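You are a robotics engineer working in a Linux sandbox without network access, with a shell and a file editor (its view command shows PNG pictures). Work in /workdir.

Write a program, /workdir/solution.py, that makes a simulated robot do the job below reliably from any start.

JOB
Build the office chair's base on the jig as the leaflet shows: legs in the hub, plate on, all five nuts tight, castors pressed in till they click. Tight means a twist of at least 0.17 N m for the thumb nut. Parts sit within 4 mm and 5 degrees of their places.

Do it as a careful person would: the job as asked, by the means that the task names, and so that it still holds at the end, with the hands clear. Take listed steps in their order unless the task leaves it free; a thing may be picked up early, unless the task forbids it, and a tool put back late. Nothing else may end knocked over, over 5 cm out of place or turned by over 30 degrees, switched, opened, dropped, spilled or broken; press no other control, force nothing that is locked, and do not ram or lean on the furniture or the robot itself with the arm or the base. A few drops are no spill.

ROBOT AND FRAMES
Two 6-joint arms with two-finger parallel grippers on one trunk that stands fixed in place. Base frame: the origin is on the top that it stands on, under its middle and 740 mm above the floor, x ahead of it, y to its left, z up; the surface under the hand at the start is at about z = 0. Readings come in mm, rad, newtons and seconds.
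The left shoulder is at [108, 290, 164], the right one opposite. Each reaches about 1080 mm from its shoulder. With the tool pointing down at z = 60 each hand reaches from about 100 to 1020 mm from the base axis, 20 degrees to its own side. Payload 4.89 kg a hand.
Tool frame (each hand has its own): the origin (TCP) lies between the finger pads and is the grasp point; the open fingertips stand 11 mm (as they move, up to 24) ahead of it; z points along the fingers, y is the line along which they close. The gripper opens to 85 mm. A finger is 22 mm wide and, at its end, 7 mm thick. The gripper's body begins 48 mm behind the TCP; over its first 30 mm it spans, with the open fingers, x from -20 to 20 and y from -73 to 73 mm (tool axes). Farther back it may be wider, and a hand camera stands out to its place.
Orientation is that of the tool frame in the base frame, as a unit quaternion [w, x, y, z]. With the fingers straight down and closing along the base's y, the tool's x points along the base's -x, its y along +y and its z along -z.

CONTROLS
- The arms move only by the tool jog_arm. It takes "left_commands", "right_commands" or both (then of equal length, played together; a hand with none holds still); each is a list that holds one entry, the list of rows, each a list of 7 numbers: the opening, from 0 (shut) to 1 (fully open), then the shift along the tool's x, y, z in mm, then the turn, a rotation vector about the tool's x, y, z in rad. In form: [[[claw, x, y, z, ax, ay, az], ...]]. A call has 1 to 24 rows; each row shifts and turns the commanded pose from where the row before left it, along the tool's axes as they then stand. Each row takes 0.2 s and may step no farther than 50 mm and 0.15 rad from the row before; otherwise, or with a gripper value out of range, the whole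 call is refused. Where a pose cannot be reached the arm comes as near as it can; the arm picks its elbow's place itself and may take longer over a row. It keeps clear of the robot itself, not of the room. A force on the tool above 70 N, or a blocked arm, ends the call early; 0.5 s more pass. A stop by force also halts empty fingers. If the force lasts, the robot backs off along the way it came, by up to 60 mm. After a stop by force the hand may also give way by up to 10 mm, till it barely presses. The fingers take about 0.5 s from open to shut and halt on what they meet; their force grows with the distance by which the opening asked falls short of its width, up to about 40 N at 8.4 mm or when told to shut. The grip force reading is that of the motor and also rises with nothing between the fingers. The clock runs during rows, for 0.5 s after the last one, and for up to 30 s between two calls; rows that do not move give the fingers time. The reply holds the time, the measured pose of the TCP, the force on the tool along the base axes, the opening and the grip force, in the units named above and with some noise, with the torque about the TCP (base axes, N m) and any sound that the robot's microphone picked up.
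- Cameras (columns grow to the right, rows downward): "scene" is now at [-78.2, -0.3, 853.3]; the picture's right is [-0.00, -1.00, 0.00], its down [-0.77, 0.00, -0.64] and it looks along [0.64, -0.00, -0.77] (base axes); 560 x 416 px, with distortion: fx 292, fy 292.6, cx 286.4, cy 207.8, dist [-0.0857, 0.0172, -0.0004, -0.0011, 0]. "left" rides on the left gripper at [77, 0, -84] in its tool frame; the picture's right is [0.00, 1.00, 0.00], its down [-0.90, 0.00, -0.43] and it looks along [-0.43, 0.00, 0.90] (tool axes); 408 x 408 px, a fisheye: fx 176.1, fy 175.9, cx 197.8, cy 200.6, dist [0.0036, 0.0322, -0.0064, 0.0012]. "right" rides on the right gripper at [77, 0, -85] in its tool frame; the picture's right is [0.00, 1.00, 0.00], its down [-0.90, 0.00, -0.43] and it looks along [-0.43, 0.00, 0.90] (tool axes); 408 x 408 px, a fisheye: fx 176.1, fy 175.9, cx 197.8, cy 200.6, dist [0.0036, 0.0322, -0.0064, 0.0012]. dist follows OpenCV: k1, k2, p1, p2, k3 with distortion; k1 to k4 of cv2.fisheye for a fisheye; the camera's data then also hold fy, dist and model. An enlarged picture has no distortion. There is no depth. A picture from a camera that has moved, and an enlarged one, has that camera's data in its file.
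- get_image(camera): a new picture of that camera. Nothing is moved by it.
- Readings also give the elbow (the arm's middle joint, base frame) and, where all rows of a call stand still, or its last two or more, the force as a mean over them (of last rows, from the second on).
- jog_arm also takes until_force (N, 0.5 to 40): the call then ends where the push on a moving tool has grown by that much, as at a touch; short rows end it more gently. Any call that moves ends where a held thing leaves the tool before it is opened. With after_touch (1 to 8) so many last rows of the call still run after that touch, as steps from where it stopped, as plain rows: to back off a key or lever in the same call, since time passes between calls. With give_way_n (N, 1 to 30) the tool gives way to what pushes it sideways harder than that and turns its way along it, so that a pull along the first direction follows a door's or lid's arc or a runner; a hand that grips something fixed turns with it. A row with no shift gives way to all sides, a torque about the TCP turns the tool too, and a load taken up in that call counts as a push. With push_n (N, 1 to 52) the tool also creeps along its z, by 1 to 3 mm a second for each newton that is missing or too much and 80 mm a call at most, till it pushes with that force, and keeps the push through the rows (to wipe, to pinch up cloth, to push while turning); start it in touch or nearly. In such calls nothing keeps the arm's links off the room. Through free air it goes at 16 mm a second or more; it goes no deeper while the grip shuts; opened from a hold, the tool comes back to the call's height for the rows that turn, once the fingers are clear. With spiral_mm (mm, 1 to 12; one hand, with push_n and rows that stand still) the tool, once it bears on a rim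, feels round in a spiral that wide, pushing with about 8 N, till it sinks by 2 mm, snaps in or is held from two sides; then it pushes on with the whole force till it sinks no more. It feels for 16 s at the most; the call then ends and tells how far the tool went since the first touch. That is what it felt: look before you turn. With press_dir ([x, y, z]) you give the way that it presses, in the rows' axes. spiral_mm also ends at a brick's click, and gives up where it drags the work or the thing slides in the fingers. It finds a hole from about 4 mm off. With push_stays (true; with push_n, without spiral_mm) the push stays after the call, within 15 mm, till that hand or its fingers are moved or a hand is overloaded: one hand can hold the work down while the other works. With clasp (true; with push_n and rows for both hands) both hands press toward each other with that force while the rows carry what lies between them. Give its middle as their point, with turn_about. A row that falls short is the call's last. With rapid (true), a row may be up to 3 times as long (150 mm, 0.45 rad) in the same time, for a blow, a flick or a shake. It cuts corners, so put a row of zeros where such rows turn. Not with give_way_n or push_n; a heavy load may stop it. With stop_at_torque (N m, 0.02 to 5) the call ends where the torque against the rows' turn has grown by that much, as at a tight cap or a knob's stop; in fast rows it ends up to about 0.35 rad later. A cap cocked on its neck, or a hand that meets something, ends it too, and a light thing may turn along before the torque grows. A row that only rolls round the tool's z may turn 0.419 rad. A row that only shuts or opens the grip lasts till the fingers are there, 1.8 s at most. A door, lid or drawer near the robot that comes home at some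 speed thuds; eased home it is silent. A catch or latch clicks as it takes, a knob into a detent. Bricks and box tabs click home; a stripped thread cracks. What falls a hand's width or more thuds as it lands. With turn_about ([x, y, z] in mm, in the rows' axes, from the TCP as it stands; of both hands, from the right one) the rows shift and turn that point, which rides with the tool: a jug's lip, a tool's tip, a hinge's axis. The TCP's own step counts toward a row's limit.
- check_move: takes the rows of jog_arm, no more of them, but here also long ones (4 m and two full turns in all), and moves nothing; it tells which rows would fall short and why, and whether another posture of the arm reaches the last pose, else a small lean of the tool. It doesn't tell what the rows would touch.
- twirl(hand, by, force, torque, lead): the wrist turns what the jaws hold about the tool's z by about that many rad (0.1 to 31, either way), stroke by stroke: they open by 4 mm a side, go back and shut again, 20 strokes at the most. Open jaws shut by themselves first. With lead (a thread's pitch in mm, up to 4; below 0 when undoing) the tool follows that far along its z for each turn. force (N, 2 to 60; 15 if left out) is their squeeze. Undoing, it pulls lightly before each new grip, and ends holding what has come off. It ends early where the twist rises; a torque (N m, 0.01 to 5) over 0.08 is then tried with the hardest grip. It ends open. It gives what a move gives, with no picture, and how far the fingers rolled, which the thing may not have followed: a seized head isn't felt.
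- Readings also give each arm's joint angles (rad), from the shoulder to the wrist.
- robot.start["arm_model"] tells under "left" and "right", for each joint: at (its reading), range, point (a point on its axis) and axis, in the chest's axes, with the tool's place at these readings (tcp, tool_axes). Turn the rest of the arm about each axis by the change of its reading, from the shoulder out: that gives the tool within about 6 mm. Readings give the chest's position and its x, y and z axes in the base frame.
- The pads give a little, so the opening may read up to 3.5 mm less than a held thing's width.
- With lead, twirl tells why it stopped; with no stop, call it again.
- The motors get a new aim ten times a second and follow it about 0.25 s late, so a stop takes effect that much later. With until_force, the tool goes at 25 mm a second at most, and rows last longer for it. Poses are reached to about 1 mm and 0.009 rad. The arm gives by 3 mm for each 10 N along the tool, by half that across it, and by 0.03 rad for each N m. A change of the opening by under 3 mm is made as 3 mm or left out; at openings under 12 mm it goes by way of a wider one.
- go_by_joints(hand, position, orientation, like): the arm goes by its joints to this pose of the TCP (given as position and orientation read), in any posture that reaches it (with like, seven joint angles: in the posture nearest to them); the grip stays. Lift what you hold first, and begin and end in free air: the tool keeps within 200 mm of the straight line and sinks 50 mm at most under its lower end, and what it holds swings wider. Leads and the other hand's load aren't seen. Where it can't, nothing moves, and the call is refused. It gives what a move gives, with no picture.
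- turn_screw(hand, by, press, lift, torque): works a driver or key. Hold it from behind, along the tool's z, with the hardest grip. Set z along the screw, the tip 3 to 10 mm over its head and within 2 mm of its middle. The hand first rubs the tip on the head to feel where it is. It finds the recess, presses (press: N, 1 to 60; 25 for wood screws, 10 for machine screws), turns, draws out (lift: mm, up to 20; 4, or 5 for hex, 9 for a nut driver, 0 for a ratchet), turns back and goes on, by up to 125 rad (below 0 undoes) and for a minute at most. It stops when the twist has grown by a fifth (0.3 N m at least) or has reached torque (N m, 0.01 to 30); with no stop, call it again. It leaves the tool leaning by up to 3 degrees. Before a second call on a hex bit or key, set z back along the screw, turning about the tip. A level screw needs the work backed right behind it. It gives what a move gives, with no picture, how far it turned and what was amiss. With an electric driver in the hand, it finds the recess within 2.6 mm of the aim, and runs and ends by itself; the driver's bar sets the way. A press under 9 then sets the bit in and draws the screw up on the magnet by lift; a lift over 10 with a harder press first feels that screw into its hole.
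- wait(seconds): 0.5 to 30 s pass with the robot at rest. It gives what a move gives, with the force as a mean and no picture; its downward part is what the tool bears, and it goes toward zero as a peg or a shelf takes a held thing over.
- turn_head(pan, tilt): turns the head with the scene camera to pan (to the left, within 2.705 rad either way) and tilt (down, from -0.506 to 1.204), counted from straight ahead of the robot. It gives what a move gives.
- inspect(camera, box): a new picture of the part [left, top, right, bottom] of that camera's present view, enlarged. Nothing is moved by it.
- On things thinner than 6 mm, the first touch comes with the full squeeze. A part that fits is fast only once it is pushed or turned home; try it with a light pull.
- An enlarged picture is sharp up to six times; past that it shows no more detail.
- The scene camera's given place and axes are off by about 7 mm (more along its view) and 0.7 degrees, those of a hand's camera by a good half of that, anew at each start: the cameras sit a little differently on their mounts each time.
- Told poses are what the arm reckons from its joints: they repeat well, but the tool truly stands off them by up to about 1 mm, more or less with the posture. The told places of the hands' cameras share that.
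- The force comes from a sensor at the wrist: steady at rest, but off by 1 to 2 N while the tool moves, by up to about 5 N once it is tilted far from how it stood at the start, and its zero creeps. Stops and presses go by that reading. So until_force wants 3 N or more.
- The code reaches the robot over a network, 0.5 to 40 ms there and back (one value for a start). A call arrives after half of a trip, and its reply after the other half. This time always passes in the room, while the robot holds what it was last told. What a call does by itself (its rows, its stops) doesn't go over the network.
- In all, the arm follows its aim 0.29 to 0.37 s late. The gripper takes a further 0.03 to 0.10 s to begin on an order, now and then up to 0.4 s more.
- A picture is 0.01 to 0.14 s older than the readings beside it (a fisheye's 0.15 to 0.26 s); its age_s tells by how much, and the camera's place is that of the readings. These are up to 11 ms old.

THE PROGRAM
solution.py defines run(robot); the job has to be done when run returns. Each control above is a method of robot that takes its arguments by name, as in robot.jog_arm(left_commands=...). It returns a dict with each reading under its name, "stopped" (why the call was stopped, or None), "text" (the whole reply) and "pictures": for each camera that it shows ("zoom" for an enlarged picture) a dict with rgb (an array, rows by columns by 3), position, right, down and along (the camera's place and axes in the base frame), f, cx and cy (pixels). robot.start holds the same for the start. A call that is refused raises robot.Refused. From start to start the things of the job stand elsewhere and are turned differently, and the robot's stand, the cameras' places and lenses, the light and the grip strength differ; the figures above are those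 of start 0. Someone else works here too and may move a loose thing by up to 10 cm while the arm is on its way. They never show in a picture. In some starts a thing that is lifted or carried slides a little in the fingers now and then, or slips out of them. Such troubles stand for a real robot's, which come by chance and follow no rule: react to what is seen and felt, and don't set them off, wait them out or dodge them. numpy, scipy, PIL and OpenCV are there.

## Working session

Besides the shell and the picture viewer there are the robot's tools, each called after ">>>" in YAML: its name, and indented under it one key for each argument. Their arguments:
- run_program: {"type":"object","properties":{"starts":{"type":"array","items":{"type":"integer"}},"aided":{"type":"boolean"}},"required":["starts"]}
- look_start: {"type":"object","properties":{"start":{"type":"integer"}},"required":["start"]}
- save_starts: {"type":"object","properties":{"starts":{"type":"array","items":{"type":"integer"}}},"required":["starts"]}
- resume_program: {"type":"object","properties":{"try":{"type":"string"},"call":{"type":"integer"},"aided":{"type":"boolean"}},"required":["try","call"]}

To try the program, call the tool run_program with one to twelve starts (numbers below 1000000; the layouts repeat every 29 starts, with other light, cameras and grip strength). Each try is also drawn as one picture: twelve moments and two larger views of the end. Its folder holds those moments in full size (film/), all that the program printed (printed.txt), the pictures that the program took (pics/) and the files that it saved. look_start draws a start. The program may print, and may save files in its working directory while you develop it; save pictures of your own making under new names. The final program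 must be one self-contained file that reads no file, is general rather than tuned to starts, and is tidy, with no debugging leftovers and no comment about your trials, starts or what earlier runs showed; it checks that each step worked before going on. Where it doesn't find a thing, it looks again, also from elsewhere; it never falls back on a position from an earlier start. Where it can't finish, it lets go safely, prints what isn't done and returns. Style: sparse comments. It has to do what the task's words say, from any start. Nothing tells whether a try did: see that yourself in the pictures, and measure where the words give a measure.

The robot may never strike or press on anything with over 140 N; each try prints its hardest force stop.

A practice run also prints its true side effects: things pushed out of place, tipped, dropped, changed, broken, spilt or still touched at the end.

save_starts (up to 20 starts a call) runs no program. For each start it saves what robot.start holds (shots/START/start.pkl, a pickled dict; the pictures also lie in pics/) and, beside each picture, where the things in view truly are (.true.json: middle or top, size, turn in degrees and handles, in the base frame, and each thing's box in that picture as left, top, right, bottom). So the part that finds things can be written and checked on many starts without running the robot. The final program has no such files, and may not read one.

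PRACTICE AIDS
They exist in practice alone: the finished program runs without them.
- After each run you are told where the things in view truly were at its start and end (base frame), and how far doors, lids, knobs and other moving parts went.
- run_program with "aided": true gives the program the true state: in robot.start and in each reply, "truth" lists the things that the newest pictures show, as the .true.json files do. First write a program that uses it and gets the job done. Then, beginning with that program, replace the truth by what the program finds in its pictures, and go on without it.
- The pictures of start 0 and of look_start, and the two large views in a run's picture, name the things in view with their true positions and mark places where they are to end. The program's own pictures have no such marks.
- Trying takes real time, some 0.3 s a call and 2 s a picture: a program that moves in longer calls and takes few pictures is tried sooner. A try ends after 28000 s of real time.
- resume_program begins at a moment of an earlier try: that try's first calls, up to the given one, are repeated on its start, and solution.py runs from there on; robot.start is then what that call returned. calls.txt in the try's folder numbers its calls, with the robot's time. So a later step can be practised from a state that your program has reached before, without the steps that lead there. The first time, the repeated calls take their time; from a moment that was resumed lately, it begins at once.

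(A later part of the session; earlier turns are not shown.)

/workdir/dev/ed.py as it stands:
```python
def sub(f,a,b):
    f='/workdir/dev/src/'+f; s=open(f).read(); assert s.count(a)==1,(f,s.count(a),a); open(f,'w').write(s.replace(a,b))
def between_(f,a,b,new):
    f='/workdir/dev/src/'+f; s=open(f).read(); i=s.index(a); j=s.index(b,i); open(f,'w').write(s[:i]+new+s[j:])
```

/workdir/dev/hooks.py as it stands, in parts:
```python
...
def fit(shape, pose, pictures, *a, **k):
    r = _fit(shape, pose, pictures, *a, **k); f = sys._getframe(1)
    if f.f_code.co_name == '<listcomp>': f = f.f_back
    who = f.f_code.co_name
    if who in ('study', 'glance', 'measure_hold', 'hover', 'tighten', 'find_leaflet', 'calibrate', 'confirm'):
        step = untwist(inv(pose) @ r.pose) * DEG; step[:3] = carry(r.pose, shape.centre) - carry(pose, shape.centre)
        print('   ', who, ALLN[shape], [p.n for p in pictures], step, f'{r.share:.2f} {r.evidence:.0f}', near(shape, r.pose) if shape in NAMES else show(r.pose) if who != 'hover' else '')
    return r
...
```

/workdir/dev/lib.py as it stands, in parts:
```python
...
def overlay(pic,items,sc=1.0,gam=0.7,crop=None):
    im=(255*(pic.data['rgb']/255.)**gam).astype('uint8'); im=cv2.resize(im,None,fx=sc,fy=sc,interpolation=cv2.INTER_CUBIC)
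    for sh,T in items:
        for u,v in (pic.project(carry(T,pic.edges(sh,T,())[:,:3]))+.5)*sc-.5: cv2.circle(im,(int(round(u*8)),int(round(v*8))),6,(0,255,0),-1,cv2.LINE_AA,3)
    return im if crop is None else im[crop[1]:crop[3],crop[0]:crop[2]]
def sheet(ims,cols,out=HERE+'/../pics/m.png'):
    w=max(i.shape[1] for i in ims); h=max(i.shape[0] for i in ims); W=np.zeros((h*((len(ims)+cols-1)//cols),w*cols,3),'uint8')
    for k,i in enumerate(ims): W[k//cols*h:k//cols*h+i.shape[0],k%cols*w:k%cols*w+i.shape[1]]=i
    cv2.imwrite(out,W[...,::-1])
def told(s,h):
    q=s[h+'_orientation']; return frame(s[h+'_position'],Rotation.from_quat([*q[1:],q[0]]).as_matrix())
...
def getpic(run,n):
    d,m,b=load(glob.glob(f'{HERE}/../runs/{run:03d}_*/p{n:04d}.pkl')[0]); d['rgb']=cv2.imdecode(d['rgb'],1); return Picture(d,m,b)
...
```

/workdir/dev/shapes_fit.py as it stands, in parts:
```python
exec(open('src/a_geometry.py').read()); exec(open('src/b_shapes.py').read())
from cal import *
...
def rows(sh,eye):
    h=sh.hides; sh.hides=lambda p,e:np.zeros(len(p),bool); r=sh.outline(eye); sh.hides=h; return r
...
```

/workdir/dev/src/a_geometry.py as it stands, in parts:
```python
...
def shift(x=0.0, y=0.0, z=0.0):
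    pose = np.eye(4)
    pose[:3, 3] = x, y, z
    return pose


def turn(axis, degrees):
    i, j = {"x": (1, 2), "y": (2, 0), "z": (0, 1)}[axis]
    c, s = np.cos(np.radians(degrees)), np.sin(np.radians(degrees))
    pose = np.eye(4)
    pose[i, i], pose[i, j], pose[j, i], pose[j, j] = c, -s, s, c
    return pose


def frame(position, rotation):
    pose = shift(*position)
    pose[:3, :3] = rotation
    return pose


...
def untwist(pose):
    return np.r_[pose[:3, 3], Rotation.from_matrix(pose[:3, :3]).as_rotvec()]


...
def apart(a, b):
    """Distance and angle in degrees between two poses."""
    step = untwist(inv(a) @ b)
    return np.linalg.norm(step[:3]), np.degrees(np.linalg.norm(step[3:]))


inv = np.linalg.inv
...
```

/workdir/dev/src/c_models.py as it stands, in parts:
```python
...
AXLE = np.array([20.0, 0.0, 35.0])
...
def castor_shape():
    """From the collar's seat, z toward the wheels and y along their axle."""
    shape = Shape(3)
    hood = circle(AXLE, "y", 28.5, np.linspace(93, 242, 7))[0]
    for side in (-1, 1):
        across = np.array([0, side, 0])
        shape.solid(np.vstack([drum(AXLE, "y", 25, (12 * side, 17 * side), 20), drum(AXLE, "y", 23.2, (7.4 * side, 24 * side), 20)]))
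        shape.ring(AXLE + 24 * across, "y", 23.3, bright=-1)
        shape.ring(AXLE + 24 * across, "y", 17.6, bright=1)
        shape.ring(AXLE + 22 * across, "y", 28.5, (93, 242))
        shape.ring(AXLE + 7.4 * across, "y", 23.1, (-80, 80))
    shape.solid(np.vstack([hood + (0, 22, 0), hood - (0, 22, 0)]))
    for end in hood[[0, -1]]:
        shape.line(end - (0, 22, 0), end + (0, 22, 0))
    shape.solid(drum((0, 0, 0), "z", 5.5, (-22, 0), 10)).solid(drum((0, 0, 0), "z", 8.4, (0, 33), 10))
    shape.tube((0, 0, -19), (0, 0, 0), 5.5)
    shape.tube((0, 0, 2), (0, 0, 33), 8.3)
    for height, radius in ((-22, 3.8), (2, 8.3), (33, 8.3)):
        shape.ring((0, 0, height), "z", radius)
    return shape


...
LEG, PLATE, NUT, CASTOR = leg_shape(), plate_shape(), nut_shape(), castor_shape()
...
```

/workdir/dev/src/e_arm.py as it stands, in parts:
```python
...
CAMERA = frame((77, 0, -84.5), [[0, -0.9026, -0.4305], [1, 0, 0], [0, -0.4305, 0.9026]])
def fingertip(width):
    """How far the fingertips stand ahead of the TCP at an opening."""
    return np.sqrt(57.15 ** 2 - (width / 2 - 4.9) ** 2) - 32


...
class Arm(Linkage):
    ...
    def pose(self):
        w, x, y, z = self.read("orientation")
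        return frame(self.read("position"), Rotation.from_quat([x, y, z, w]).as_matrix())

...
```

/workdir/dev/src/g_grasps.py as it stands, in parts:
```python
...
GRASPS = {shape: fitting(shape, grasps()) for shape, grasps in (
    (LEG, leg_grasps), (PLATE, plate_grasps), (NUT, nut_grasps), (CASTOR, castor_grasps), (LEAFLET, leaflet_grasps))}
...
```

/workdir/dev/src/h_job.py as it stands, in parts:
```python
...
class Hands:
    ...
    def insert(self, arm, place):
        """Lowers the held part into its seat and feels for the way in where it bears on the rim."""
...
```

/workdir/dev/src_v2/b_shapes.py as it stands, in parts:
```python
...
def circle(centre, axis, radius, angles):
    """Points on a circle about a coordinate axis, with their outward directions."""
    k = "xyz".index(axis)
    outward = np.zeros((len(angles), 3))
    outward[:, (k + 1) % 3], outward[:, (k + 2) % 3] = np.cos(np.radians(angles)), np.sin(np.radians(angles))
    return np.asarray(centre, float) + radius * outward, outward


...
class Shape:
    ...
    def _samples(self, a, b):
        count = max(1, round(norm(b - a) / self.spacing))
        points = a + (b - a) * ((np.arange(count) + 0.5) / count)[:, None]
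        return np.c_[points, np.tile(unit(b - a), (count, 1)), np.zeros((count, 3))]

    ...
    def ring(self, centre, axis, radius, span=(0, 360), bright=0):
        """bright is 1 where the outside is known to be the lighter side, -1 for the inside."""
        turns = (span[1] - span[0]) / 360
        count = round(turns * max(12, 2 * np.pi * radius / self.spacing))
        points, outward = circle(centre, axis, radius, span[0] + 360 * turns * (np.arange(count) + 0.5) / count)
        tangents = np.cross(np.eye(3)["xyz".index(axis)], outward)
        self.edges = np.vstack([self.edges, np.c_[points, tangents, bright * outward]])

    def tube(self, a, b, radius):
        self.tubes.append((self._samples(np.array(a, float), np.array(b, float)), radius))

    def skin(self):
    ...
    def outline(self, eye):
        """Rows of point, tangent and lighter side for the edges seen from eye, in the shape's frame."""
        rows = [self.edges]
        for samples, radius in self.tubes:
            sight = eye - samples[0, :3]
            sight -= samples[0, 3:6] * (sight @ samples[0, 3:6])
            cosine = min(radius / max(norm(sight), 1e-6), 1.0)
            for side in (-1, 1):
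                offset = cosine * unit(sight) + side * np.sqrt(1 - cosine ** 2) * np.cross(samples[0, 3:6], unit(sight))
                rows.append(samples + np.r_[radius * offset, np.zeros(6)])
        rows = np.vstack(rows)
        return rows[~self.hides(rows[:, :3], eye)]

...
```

View /workdir/pics/m.png

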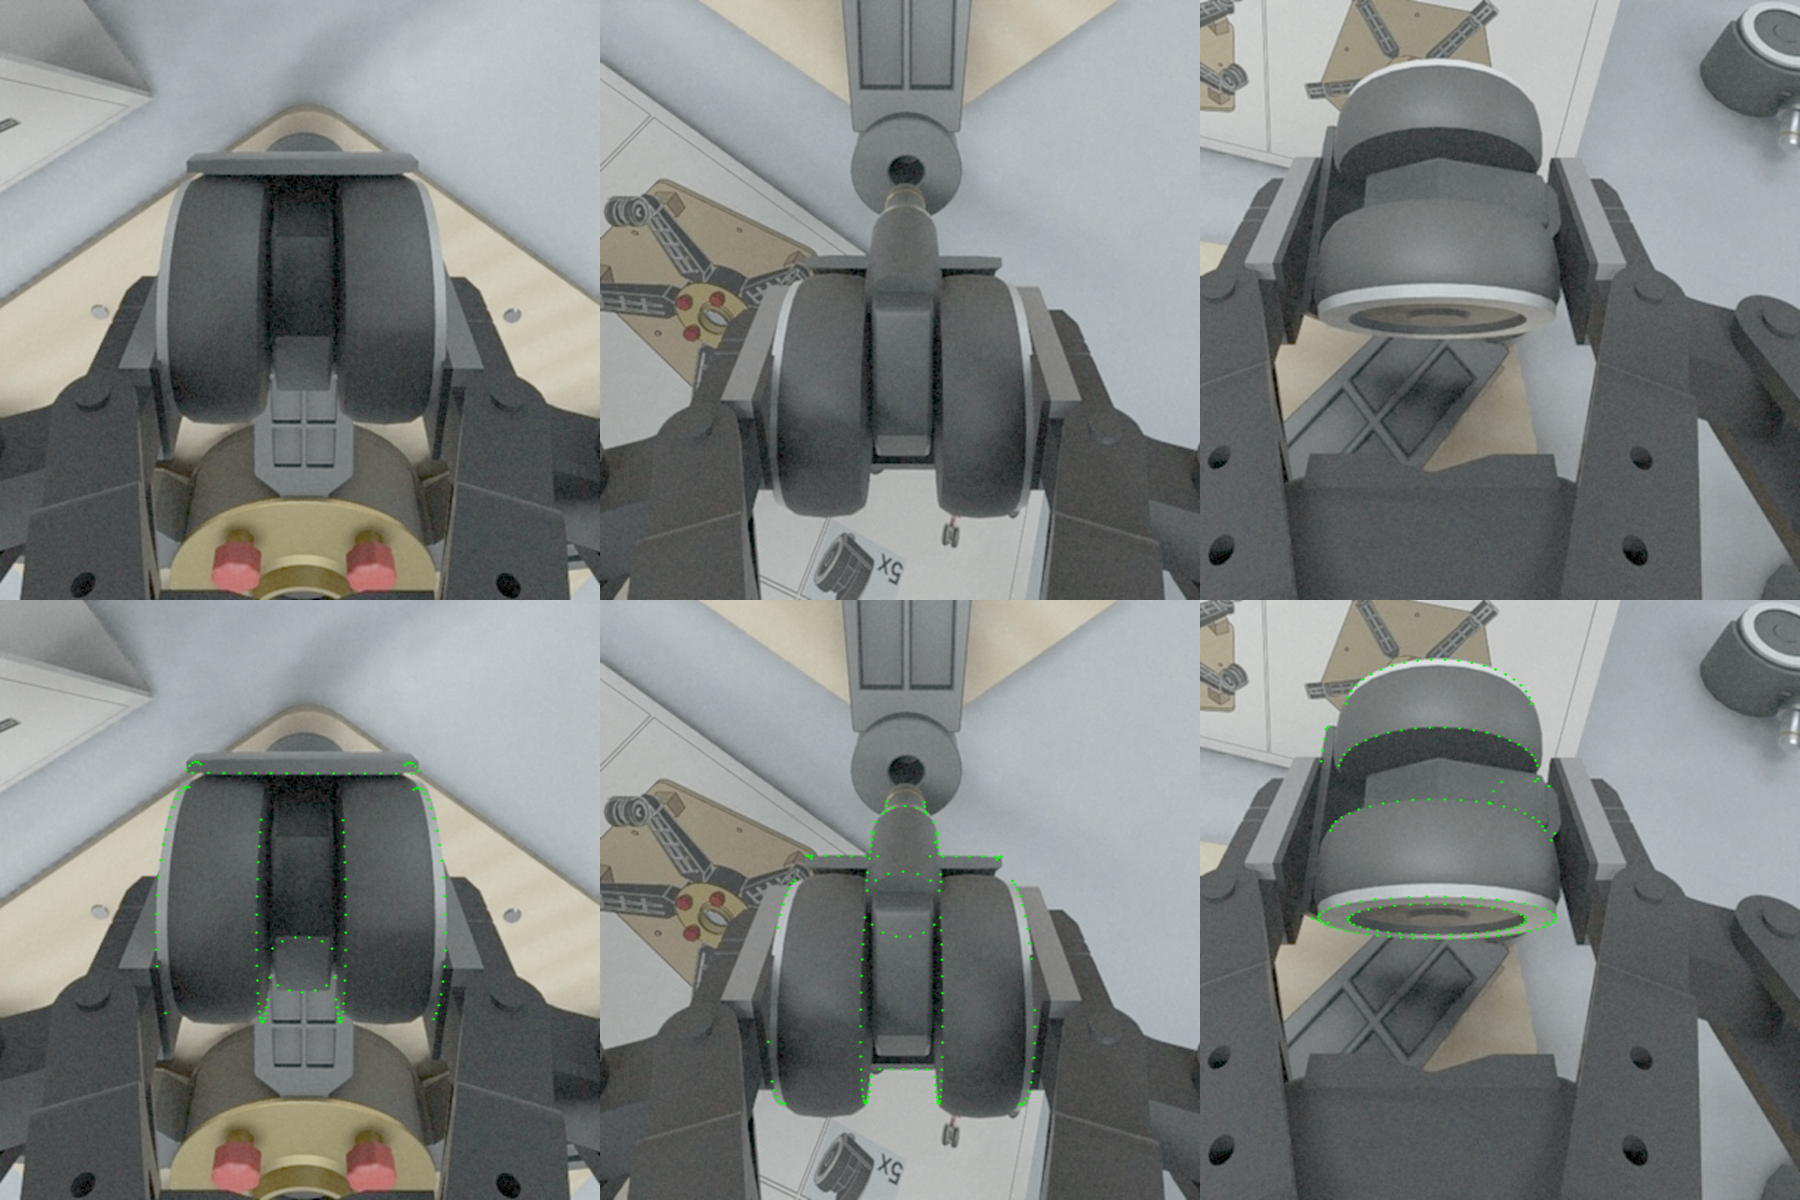

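```bash
cd /workdir/dev; rm -rf src_v3; cp -r src src_v3; cat > /tmp/e.py <<'E'
import sys; sys.path.insert(0,'/workdir/dev')
from ed import *
sub('b_shapes.py','''    def tube(self, a, b, radius):
        self.tubes.append((self._samples(np.array(a, float), np.array(b, float)), radius))
''','''    def tube(self, a, b, radius, arc=(0, 0, 0)):
        """A round outline; where it is not a whole tube, arc points from the axis to its chord, in radii."""
        self.tubes.append((self._samples(np.array(a, float), np.array(b, float)), radius, np.array(arc)))
''')
sub('b_shapes.py','for samples, radius in self.tubes:','for samples, radius, arc in self.tubes:')
sub('b_shapes.py','''                rows.append(samples + np.r_[radius * offset, np.zeros(6)])
''','''                if offset @ arc >= arc @ arc:
                    rows.append(samples + np.r_[radius * offset, np.zeros(6)])
''')
sub('c_models.py','''        shape.ring(AXLE + 7.4 * across, "y", 23.1, (-80, 80))
''','''        shape.ring(AXLE + 7.4 * across, "y", 23.1, (-80, 80))
        shape.tube(AXLE + 9.5 * across, AXLE + 21.5 * across, 24.8)
''')
sub('c_models.py','''    for end in hood[[0, -1]]:
''','''    shape.tube(AXLE - (0, 22, 0), AXLE + (0, 22, 0), 28.5, arc=(hood[[0, -1]].mean(0) - AXLE) / 28.5)
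    for end in hood[[0, -1]]:
''')
E
python3 /tmp/e.py; cat > t19.py <<'E'
from lib import *
def grasp_like(shape,p,w,ypr):
    R=Rotation.from_euler('ZYX',ypr,degrees=True).as_matrix()
    return min((g for g in GRASPS[shape] if g.width==w),key=lambda g:sum(apart(g.pose,frame(p,R))))
ims=[]
for n,p_,w,ypr in ((625,(12,0,42.9),48,(0,0,180)),(568,(12,0,42.9),48,(180,0,180)),(498,(12,0,42.9),48,(180,0,180)),(397,(20,7,33),57,(-90,-60,180)),(525,(25.1,6.2,38.6),53.5,(129.3,23.9,-116.3)),(455,(20,7,33),57,(90,60,180))):
    p=getpic(21,n); tool=p.told@inv(CAMERA)
    g=grasp_like(CASTOR,p_,w,ypr)
    T=tool@inv(g.pose); piv=tool@shift(z=fingertip(w)-12)
    print(n)
    for a in (-16,-8,-4,4,8,16,0):
      r=fit(CASTOR,piv@turn('y',a)@inv(piv)@T,[p],(1.5,.4,1.5,1,2,1.5),(3,1.5,.8),pivot=piv); print('  ',a,untwist(inv(piv)@r.pose@inv(T)@piv)*[1,1,1,57,57,57],round(r.share,2),round(r.evidence))
    ims.append(overlay(p,[(CASTOR,r.pose)],600/p.data['rgb'].shape[0],gam=.5))
sheet(ims,3)
E
python3 t19.py
```

```text
625
   -16 [  0.38  -0.11  -1.41  -0.35 -15.54  -0.15] 0.7 35
   -8 [ 0.17 -0.13 -0.04 -0.22 -5.73 -0.23] 0.82 51
   -4 [ 0.29 -0.12  0.1  -0.22 -4.57 -0.26] 0.82 53
   4 [-0.46 -0.35  0.87  0.08  4.62  0.11] 0.71 36
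   8 [-0.22 -0.3   1.03 -0.02  5.64  0.1 ] 0.7 34
   16 [-2.15 -0.34  1.23 -0.55 14.36  0.63] 0.48 0
   0 [-0.65 -0.26  0.56 -0.11  1.59  0.03] 0.59 18
568
   -16 [ -0.52  -0.12   1.5   -0.53 -14.24  -0.01] 0.55 13
   -8 [ 0.23 -0.21  0.11 -0.25 -3.64  0.06] 0.71 39
   -4 [ 0.16 -0.23  0.12 -0.17 -1.34  0.13] 0.75 46
   4 [ 0.18 -0.23 -0.16 -0.16  2.69  0.08] 0.77 51
   8 [ 0.1  -0.2  -0.04 -0.31  6.39  0.09] 0.74 48
   16 [ 0.59 -0.17 -1.1  -0.52 14.98  0.16] 0.56 18
   0 [ 0.16 -0.22  0.02 -0.17  0.11  0.12] 0.78 52
498
   -16 [ -0.19  -0.29   0.38  -0.51 -14.29  -0.08] 0.58 18
   -8 [-0.31 -0.27 -0.29 -0.66 -7.29 -0.17] 0.58 19
   -4 [-0.27 -0.38 -0.81 -0.3  -3.02 -0.16] 0.58 20
   4 [-0.1  -0.41 -1.65 -0.16  7.92 -0.13] 0.7 36
   8 [-0.37 -0.41 -1.68 -0.12  9.96 -0.13] 0.72 43
   16 [-0.33 -0.34 -0.61  0.06 12.98 -0.02] 0.63 28
   0 [-0.13 -0.37 -1.36 -0.32  1.19 -0.14] 0.65 31
397
   -16 [  0.32  -0.23   0.58   0.31 -14.32  -1.16] 0.29 -33
   -8 [ 0.53  0.09  0.43  0.31 -3.22 -0.1 ] 0.55 13
   -4 [ 0.53  0.13  0.44  0.47 -2.69 -0.24] 0.56 19
   4 [ 1.64  0.06 -1.11  0.12  2.19 -0.59] 0.45 -2
   8 [ 1.59  0.17 -1.24 -0.08  6.63  0.04] 0.28 -35
   16 [ 1.3  -0.22 -0.24  0.   16.58 -0.7 ] 0.23 -29
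   0 [ 0.96  0.05 -0.18 -0.05 -0.13  0.02] 0.73 51
525
   -16 [ -1.06  -0.37  -1.25  -0.08 -15.1   -0.67] 0.31 -29
   -8 [ 0.24 -1.02 -0.71 -1.72 -4.4  -3.11] 0.67 19
   -4 [ 0.58 -0.81  0.15 -1.15 -2.12 -4.61] 0.77 38
   4 [-0.2  -0.34  1.16  0.97  2.37 -2.24] 0.31 -28
   8 [ 0.29  0.06 -1.06  1.06  8.51 -1.51] 0.19 -45
   16 [ 0.1  -0.24  0.05  0.12 15.51 -0.89] 0.25 -34
   0 [ 0.62 -0.9   0.35 -0.88 -1.67 -4.44] 0.83 47
455
   -16 [  0.31  -0.17   0.04  -0.09 -14.64  -0.65] 0.17 -42
   -8 [ 0.57 -0.57  0.82 -0.3  -0.8  -0.28] 0.77 43
   -4 [ 0.8  -0.44  0.87 -0.56 -0.17 -0.68] 0.75 50
   4 [ 1.18 -0.19  1.01 -0.97  1.48 -1.23] 0.62 28
   8 [-0.22 -0.23 -0.17 -0.83  6.23  0.56] 0.4 -11
   16 [-0.47  0.56 -1.85  0.14 13.9   1.77] 0.29 -37
   0 [ 0.93 -0.31  0.88 -0.81  0.16 -0.98] 0.86 74
```

View /workdir/pics/m.png

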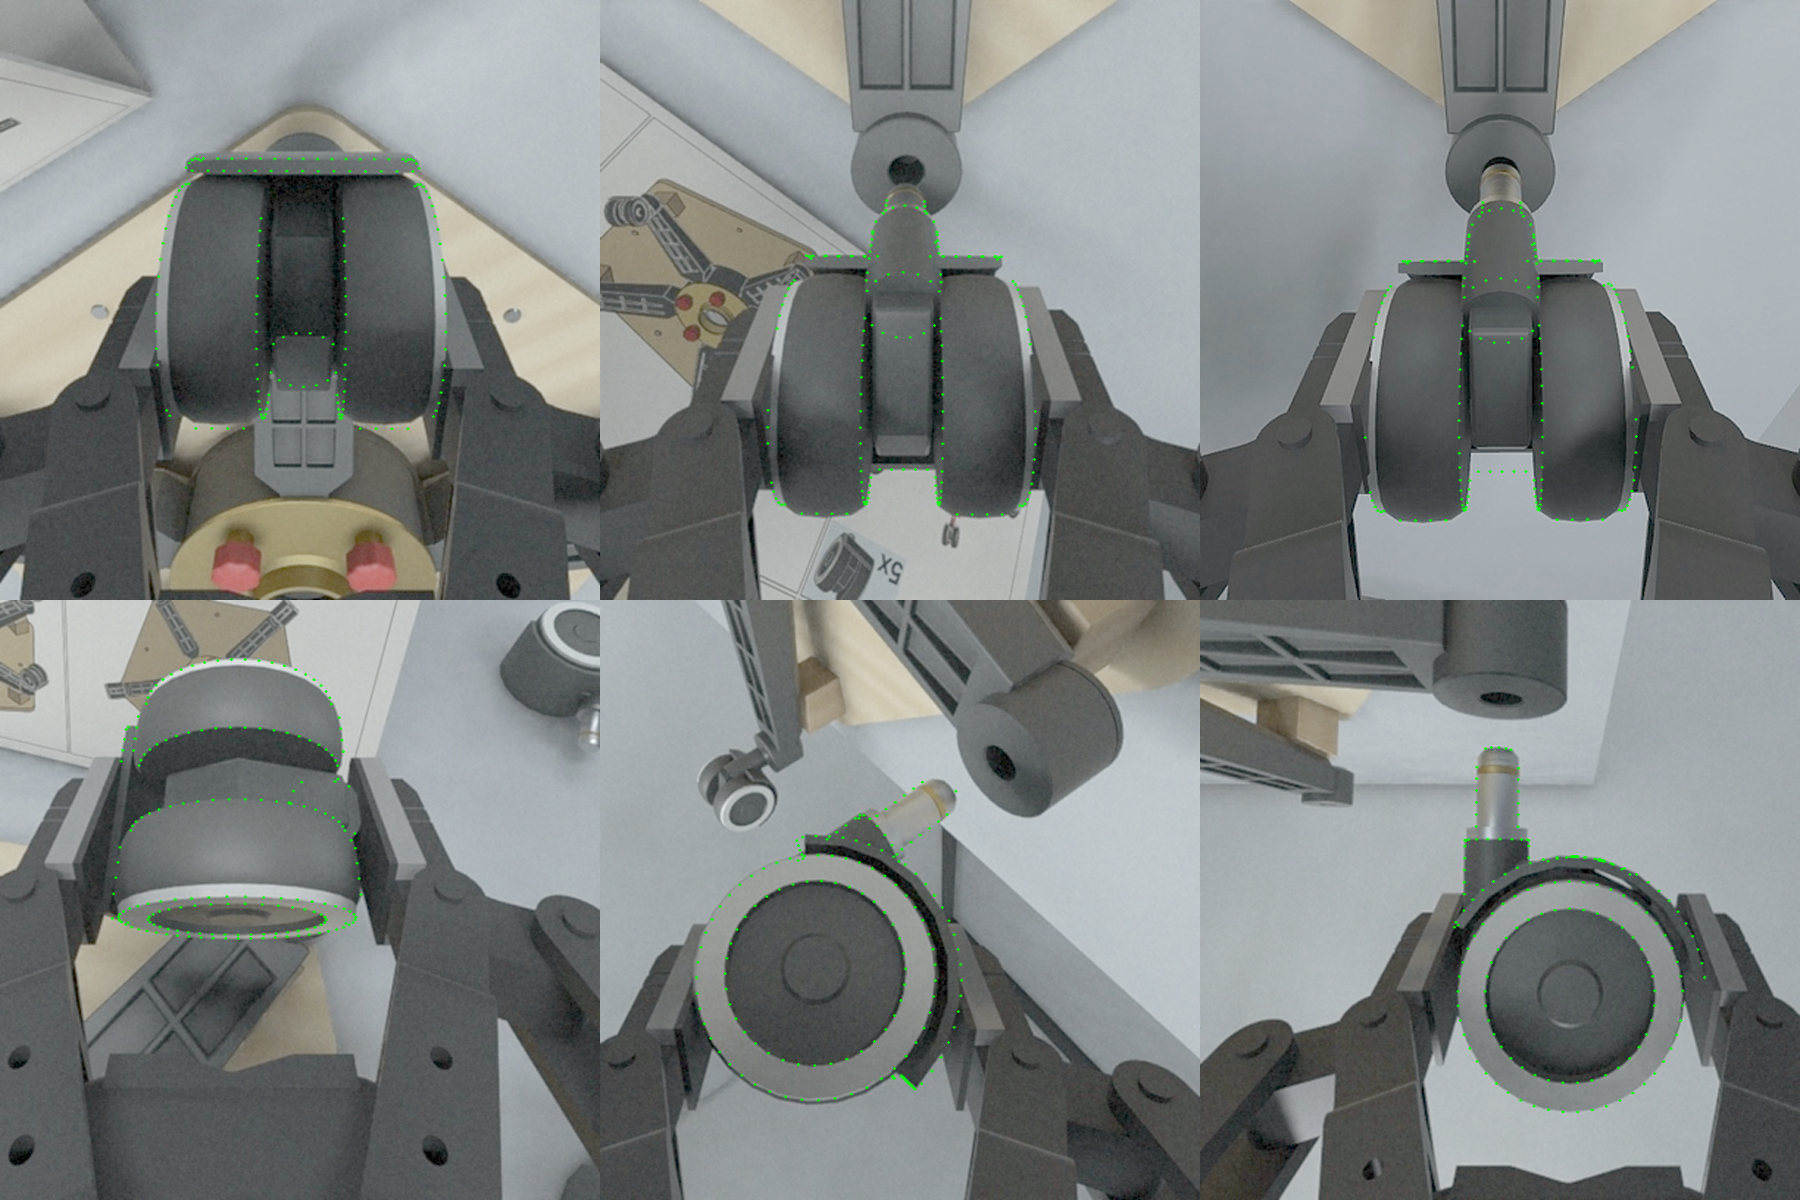

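```bash
cd /workdir/dev; cat > /tmp/e.py <<'E'
import sys; sys.path.insert(0,'/workdir/dev')
from ed import *
sub('c_models.py','''    for end in hood[[0, -1]]:
''','''    for end in (*hood[[0, -1]], *circle(AXLE, "y", 26, (93, 242))[0]):
''')
E
python3 /tmp/e.py; python3 t19.py | head -24
```

```text
625
   -16 [  0.38  -0.1   -1.42  -0.4  -15.45  -0.14] 0.64 29
   -8 [ 0.1  -0.13  0.12 -0.16 -5.11 -0.26] 0.71 39
   -4 [ 0.19 -0.13  0.18 -0.17 -4.27 -0.26] 0.74 46
   4 [-0.5  -0.28  0.83 -0.1   3.58  0.06] 0.66 33
   8 [-0.18 -0.3   1.02 -0.03  5.68  0.09] 0.69 37
   16 [-1.55 -0.37  0.81 -0.63 13.13  0.69] 0.46 -3
   0 [ 0.23 -0.16  0.22 -0.19 -2.81 -0.17] 0.73 42
568
   -16 [ -0.2   -0.11   1.3   -0.53 -13.6    0.01] 0.56 15
   -8 [ 0.08 -0.22  0.12 -0.2  -3.36  0.06] 0.74 43
   -4 [ 0.1  -0.23  0.01 -0.18 -1.23  0.11] 0.8 64
   4 [ 0.1  -0.23 -0.12 -0.17  2.98  0.09] 0.77 57
   8 [ 0.05 -0.23 -0.1  -0.18  4.1   0.11] 0.76 52
   16 [ 0.86 -0.14 -1.08 -0.56 13.5   0.12] 0.58 22
   0 [ 0.08 -0.22  0.02 -0.19 -0.1   0.09] 0.79 59
498
   -16 [ -0.6   -0.29   0.64  -0.5  -15.07  -0.09] 0.59 22
   -8 [-0.49 -0.29 -0.24 -0.59 -7.42 -0.17] 0.53 12
   -4 [-0.33 -0.36 -0.84 -0.35 -2.96 -0.16] 0.56 17
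   4 [ 0.01 -0.41 -2.11 -0.18  7.87 -0.15] 0.72 43
   8 [-0.1  -0.42 -2.02 -0.14  8.89 -0.15] 0.71 45
   16 [-0.55 -0.31 -0.53  0.12 13.15  0.03] 0.61 26
   0 [-0.22 -0.39 -1.38 -0.19  6.3  -0.13] 0.73 40
```

```bash
cd /workdir/dev; cat > t20.py <<'E'
from lib import *
def grasp_like(shape,p,w,ypr):
    R=Rotation.from_euler('ZYX',ypr,degrees=True).as_matrix()
    return min((g for g in GRASPS[shape] if g.width==w),key=lambda g:sum(apart(g.pose,frame(p,R))))
ims=[]
for n,p_,w,ypr in ((625,(12,0,42.9),48,(0,0,180)),(568,(12,0,42.9),48,(180,0,180))):
    p=getpic(21,n); tool=p.told@inv(CAMERA)
    g=grasp_like(CASTOR,p_,w,ypr)
    T=tool@inv(g.pose); piv=tool@shift(z=fingertip(w)-12)
    T=piv@shift(.2,-.15,.1)@inv(piv)@T
    ims.append(overlay(p,[(CASTOR,T)],4,gam=.4,crop=(400,250,1250,1450)))
sheet(ims,2)
E
python3 t20.py
```

```text
(no output)
```

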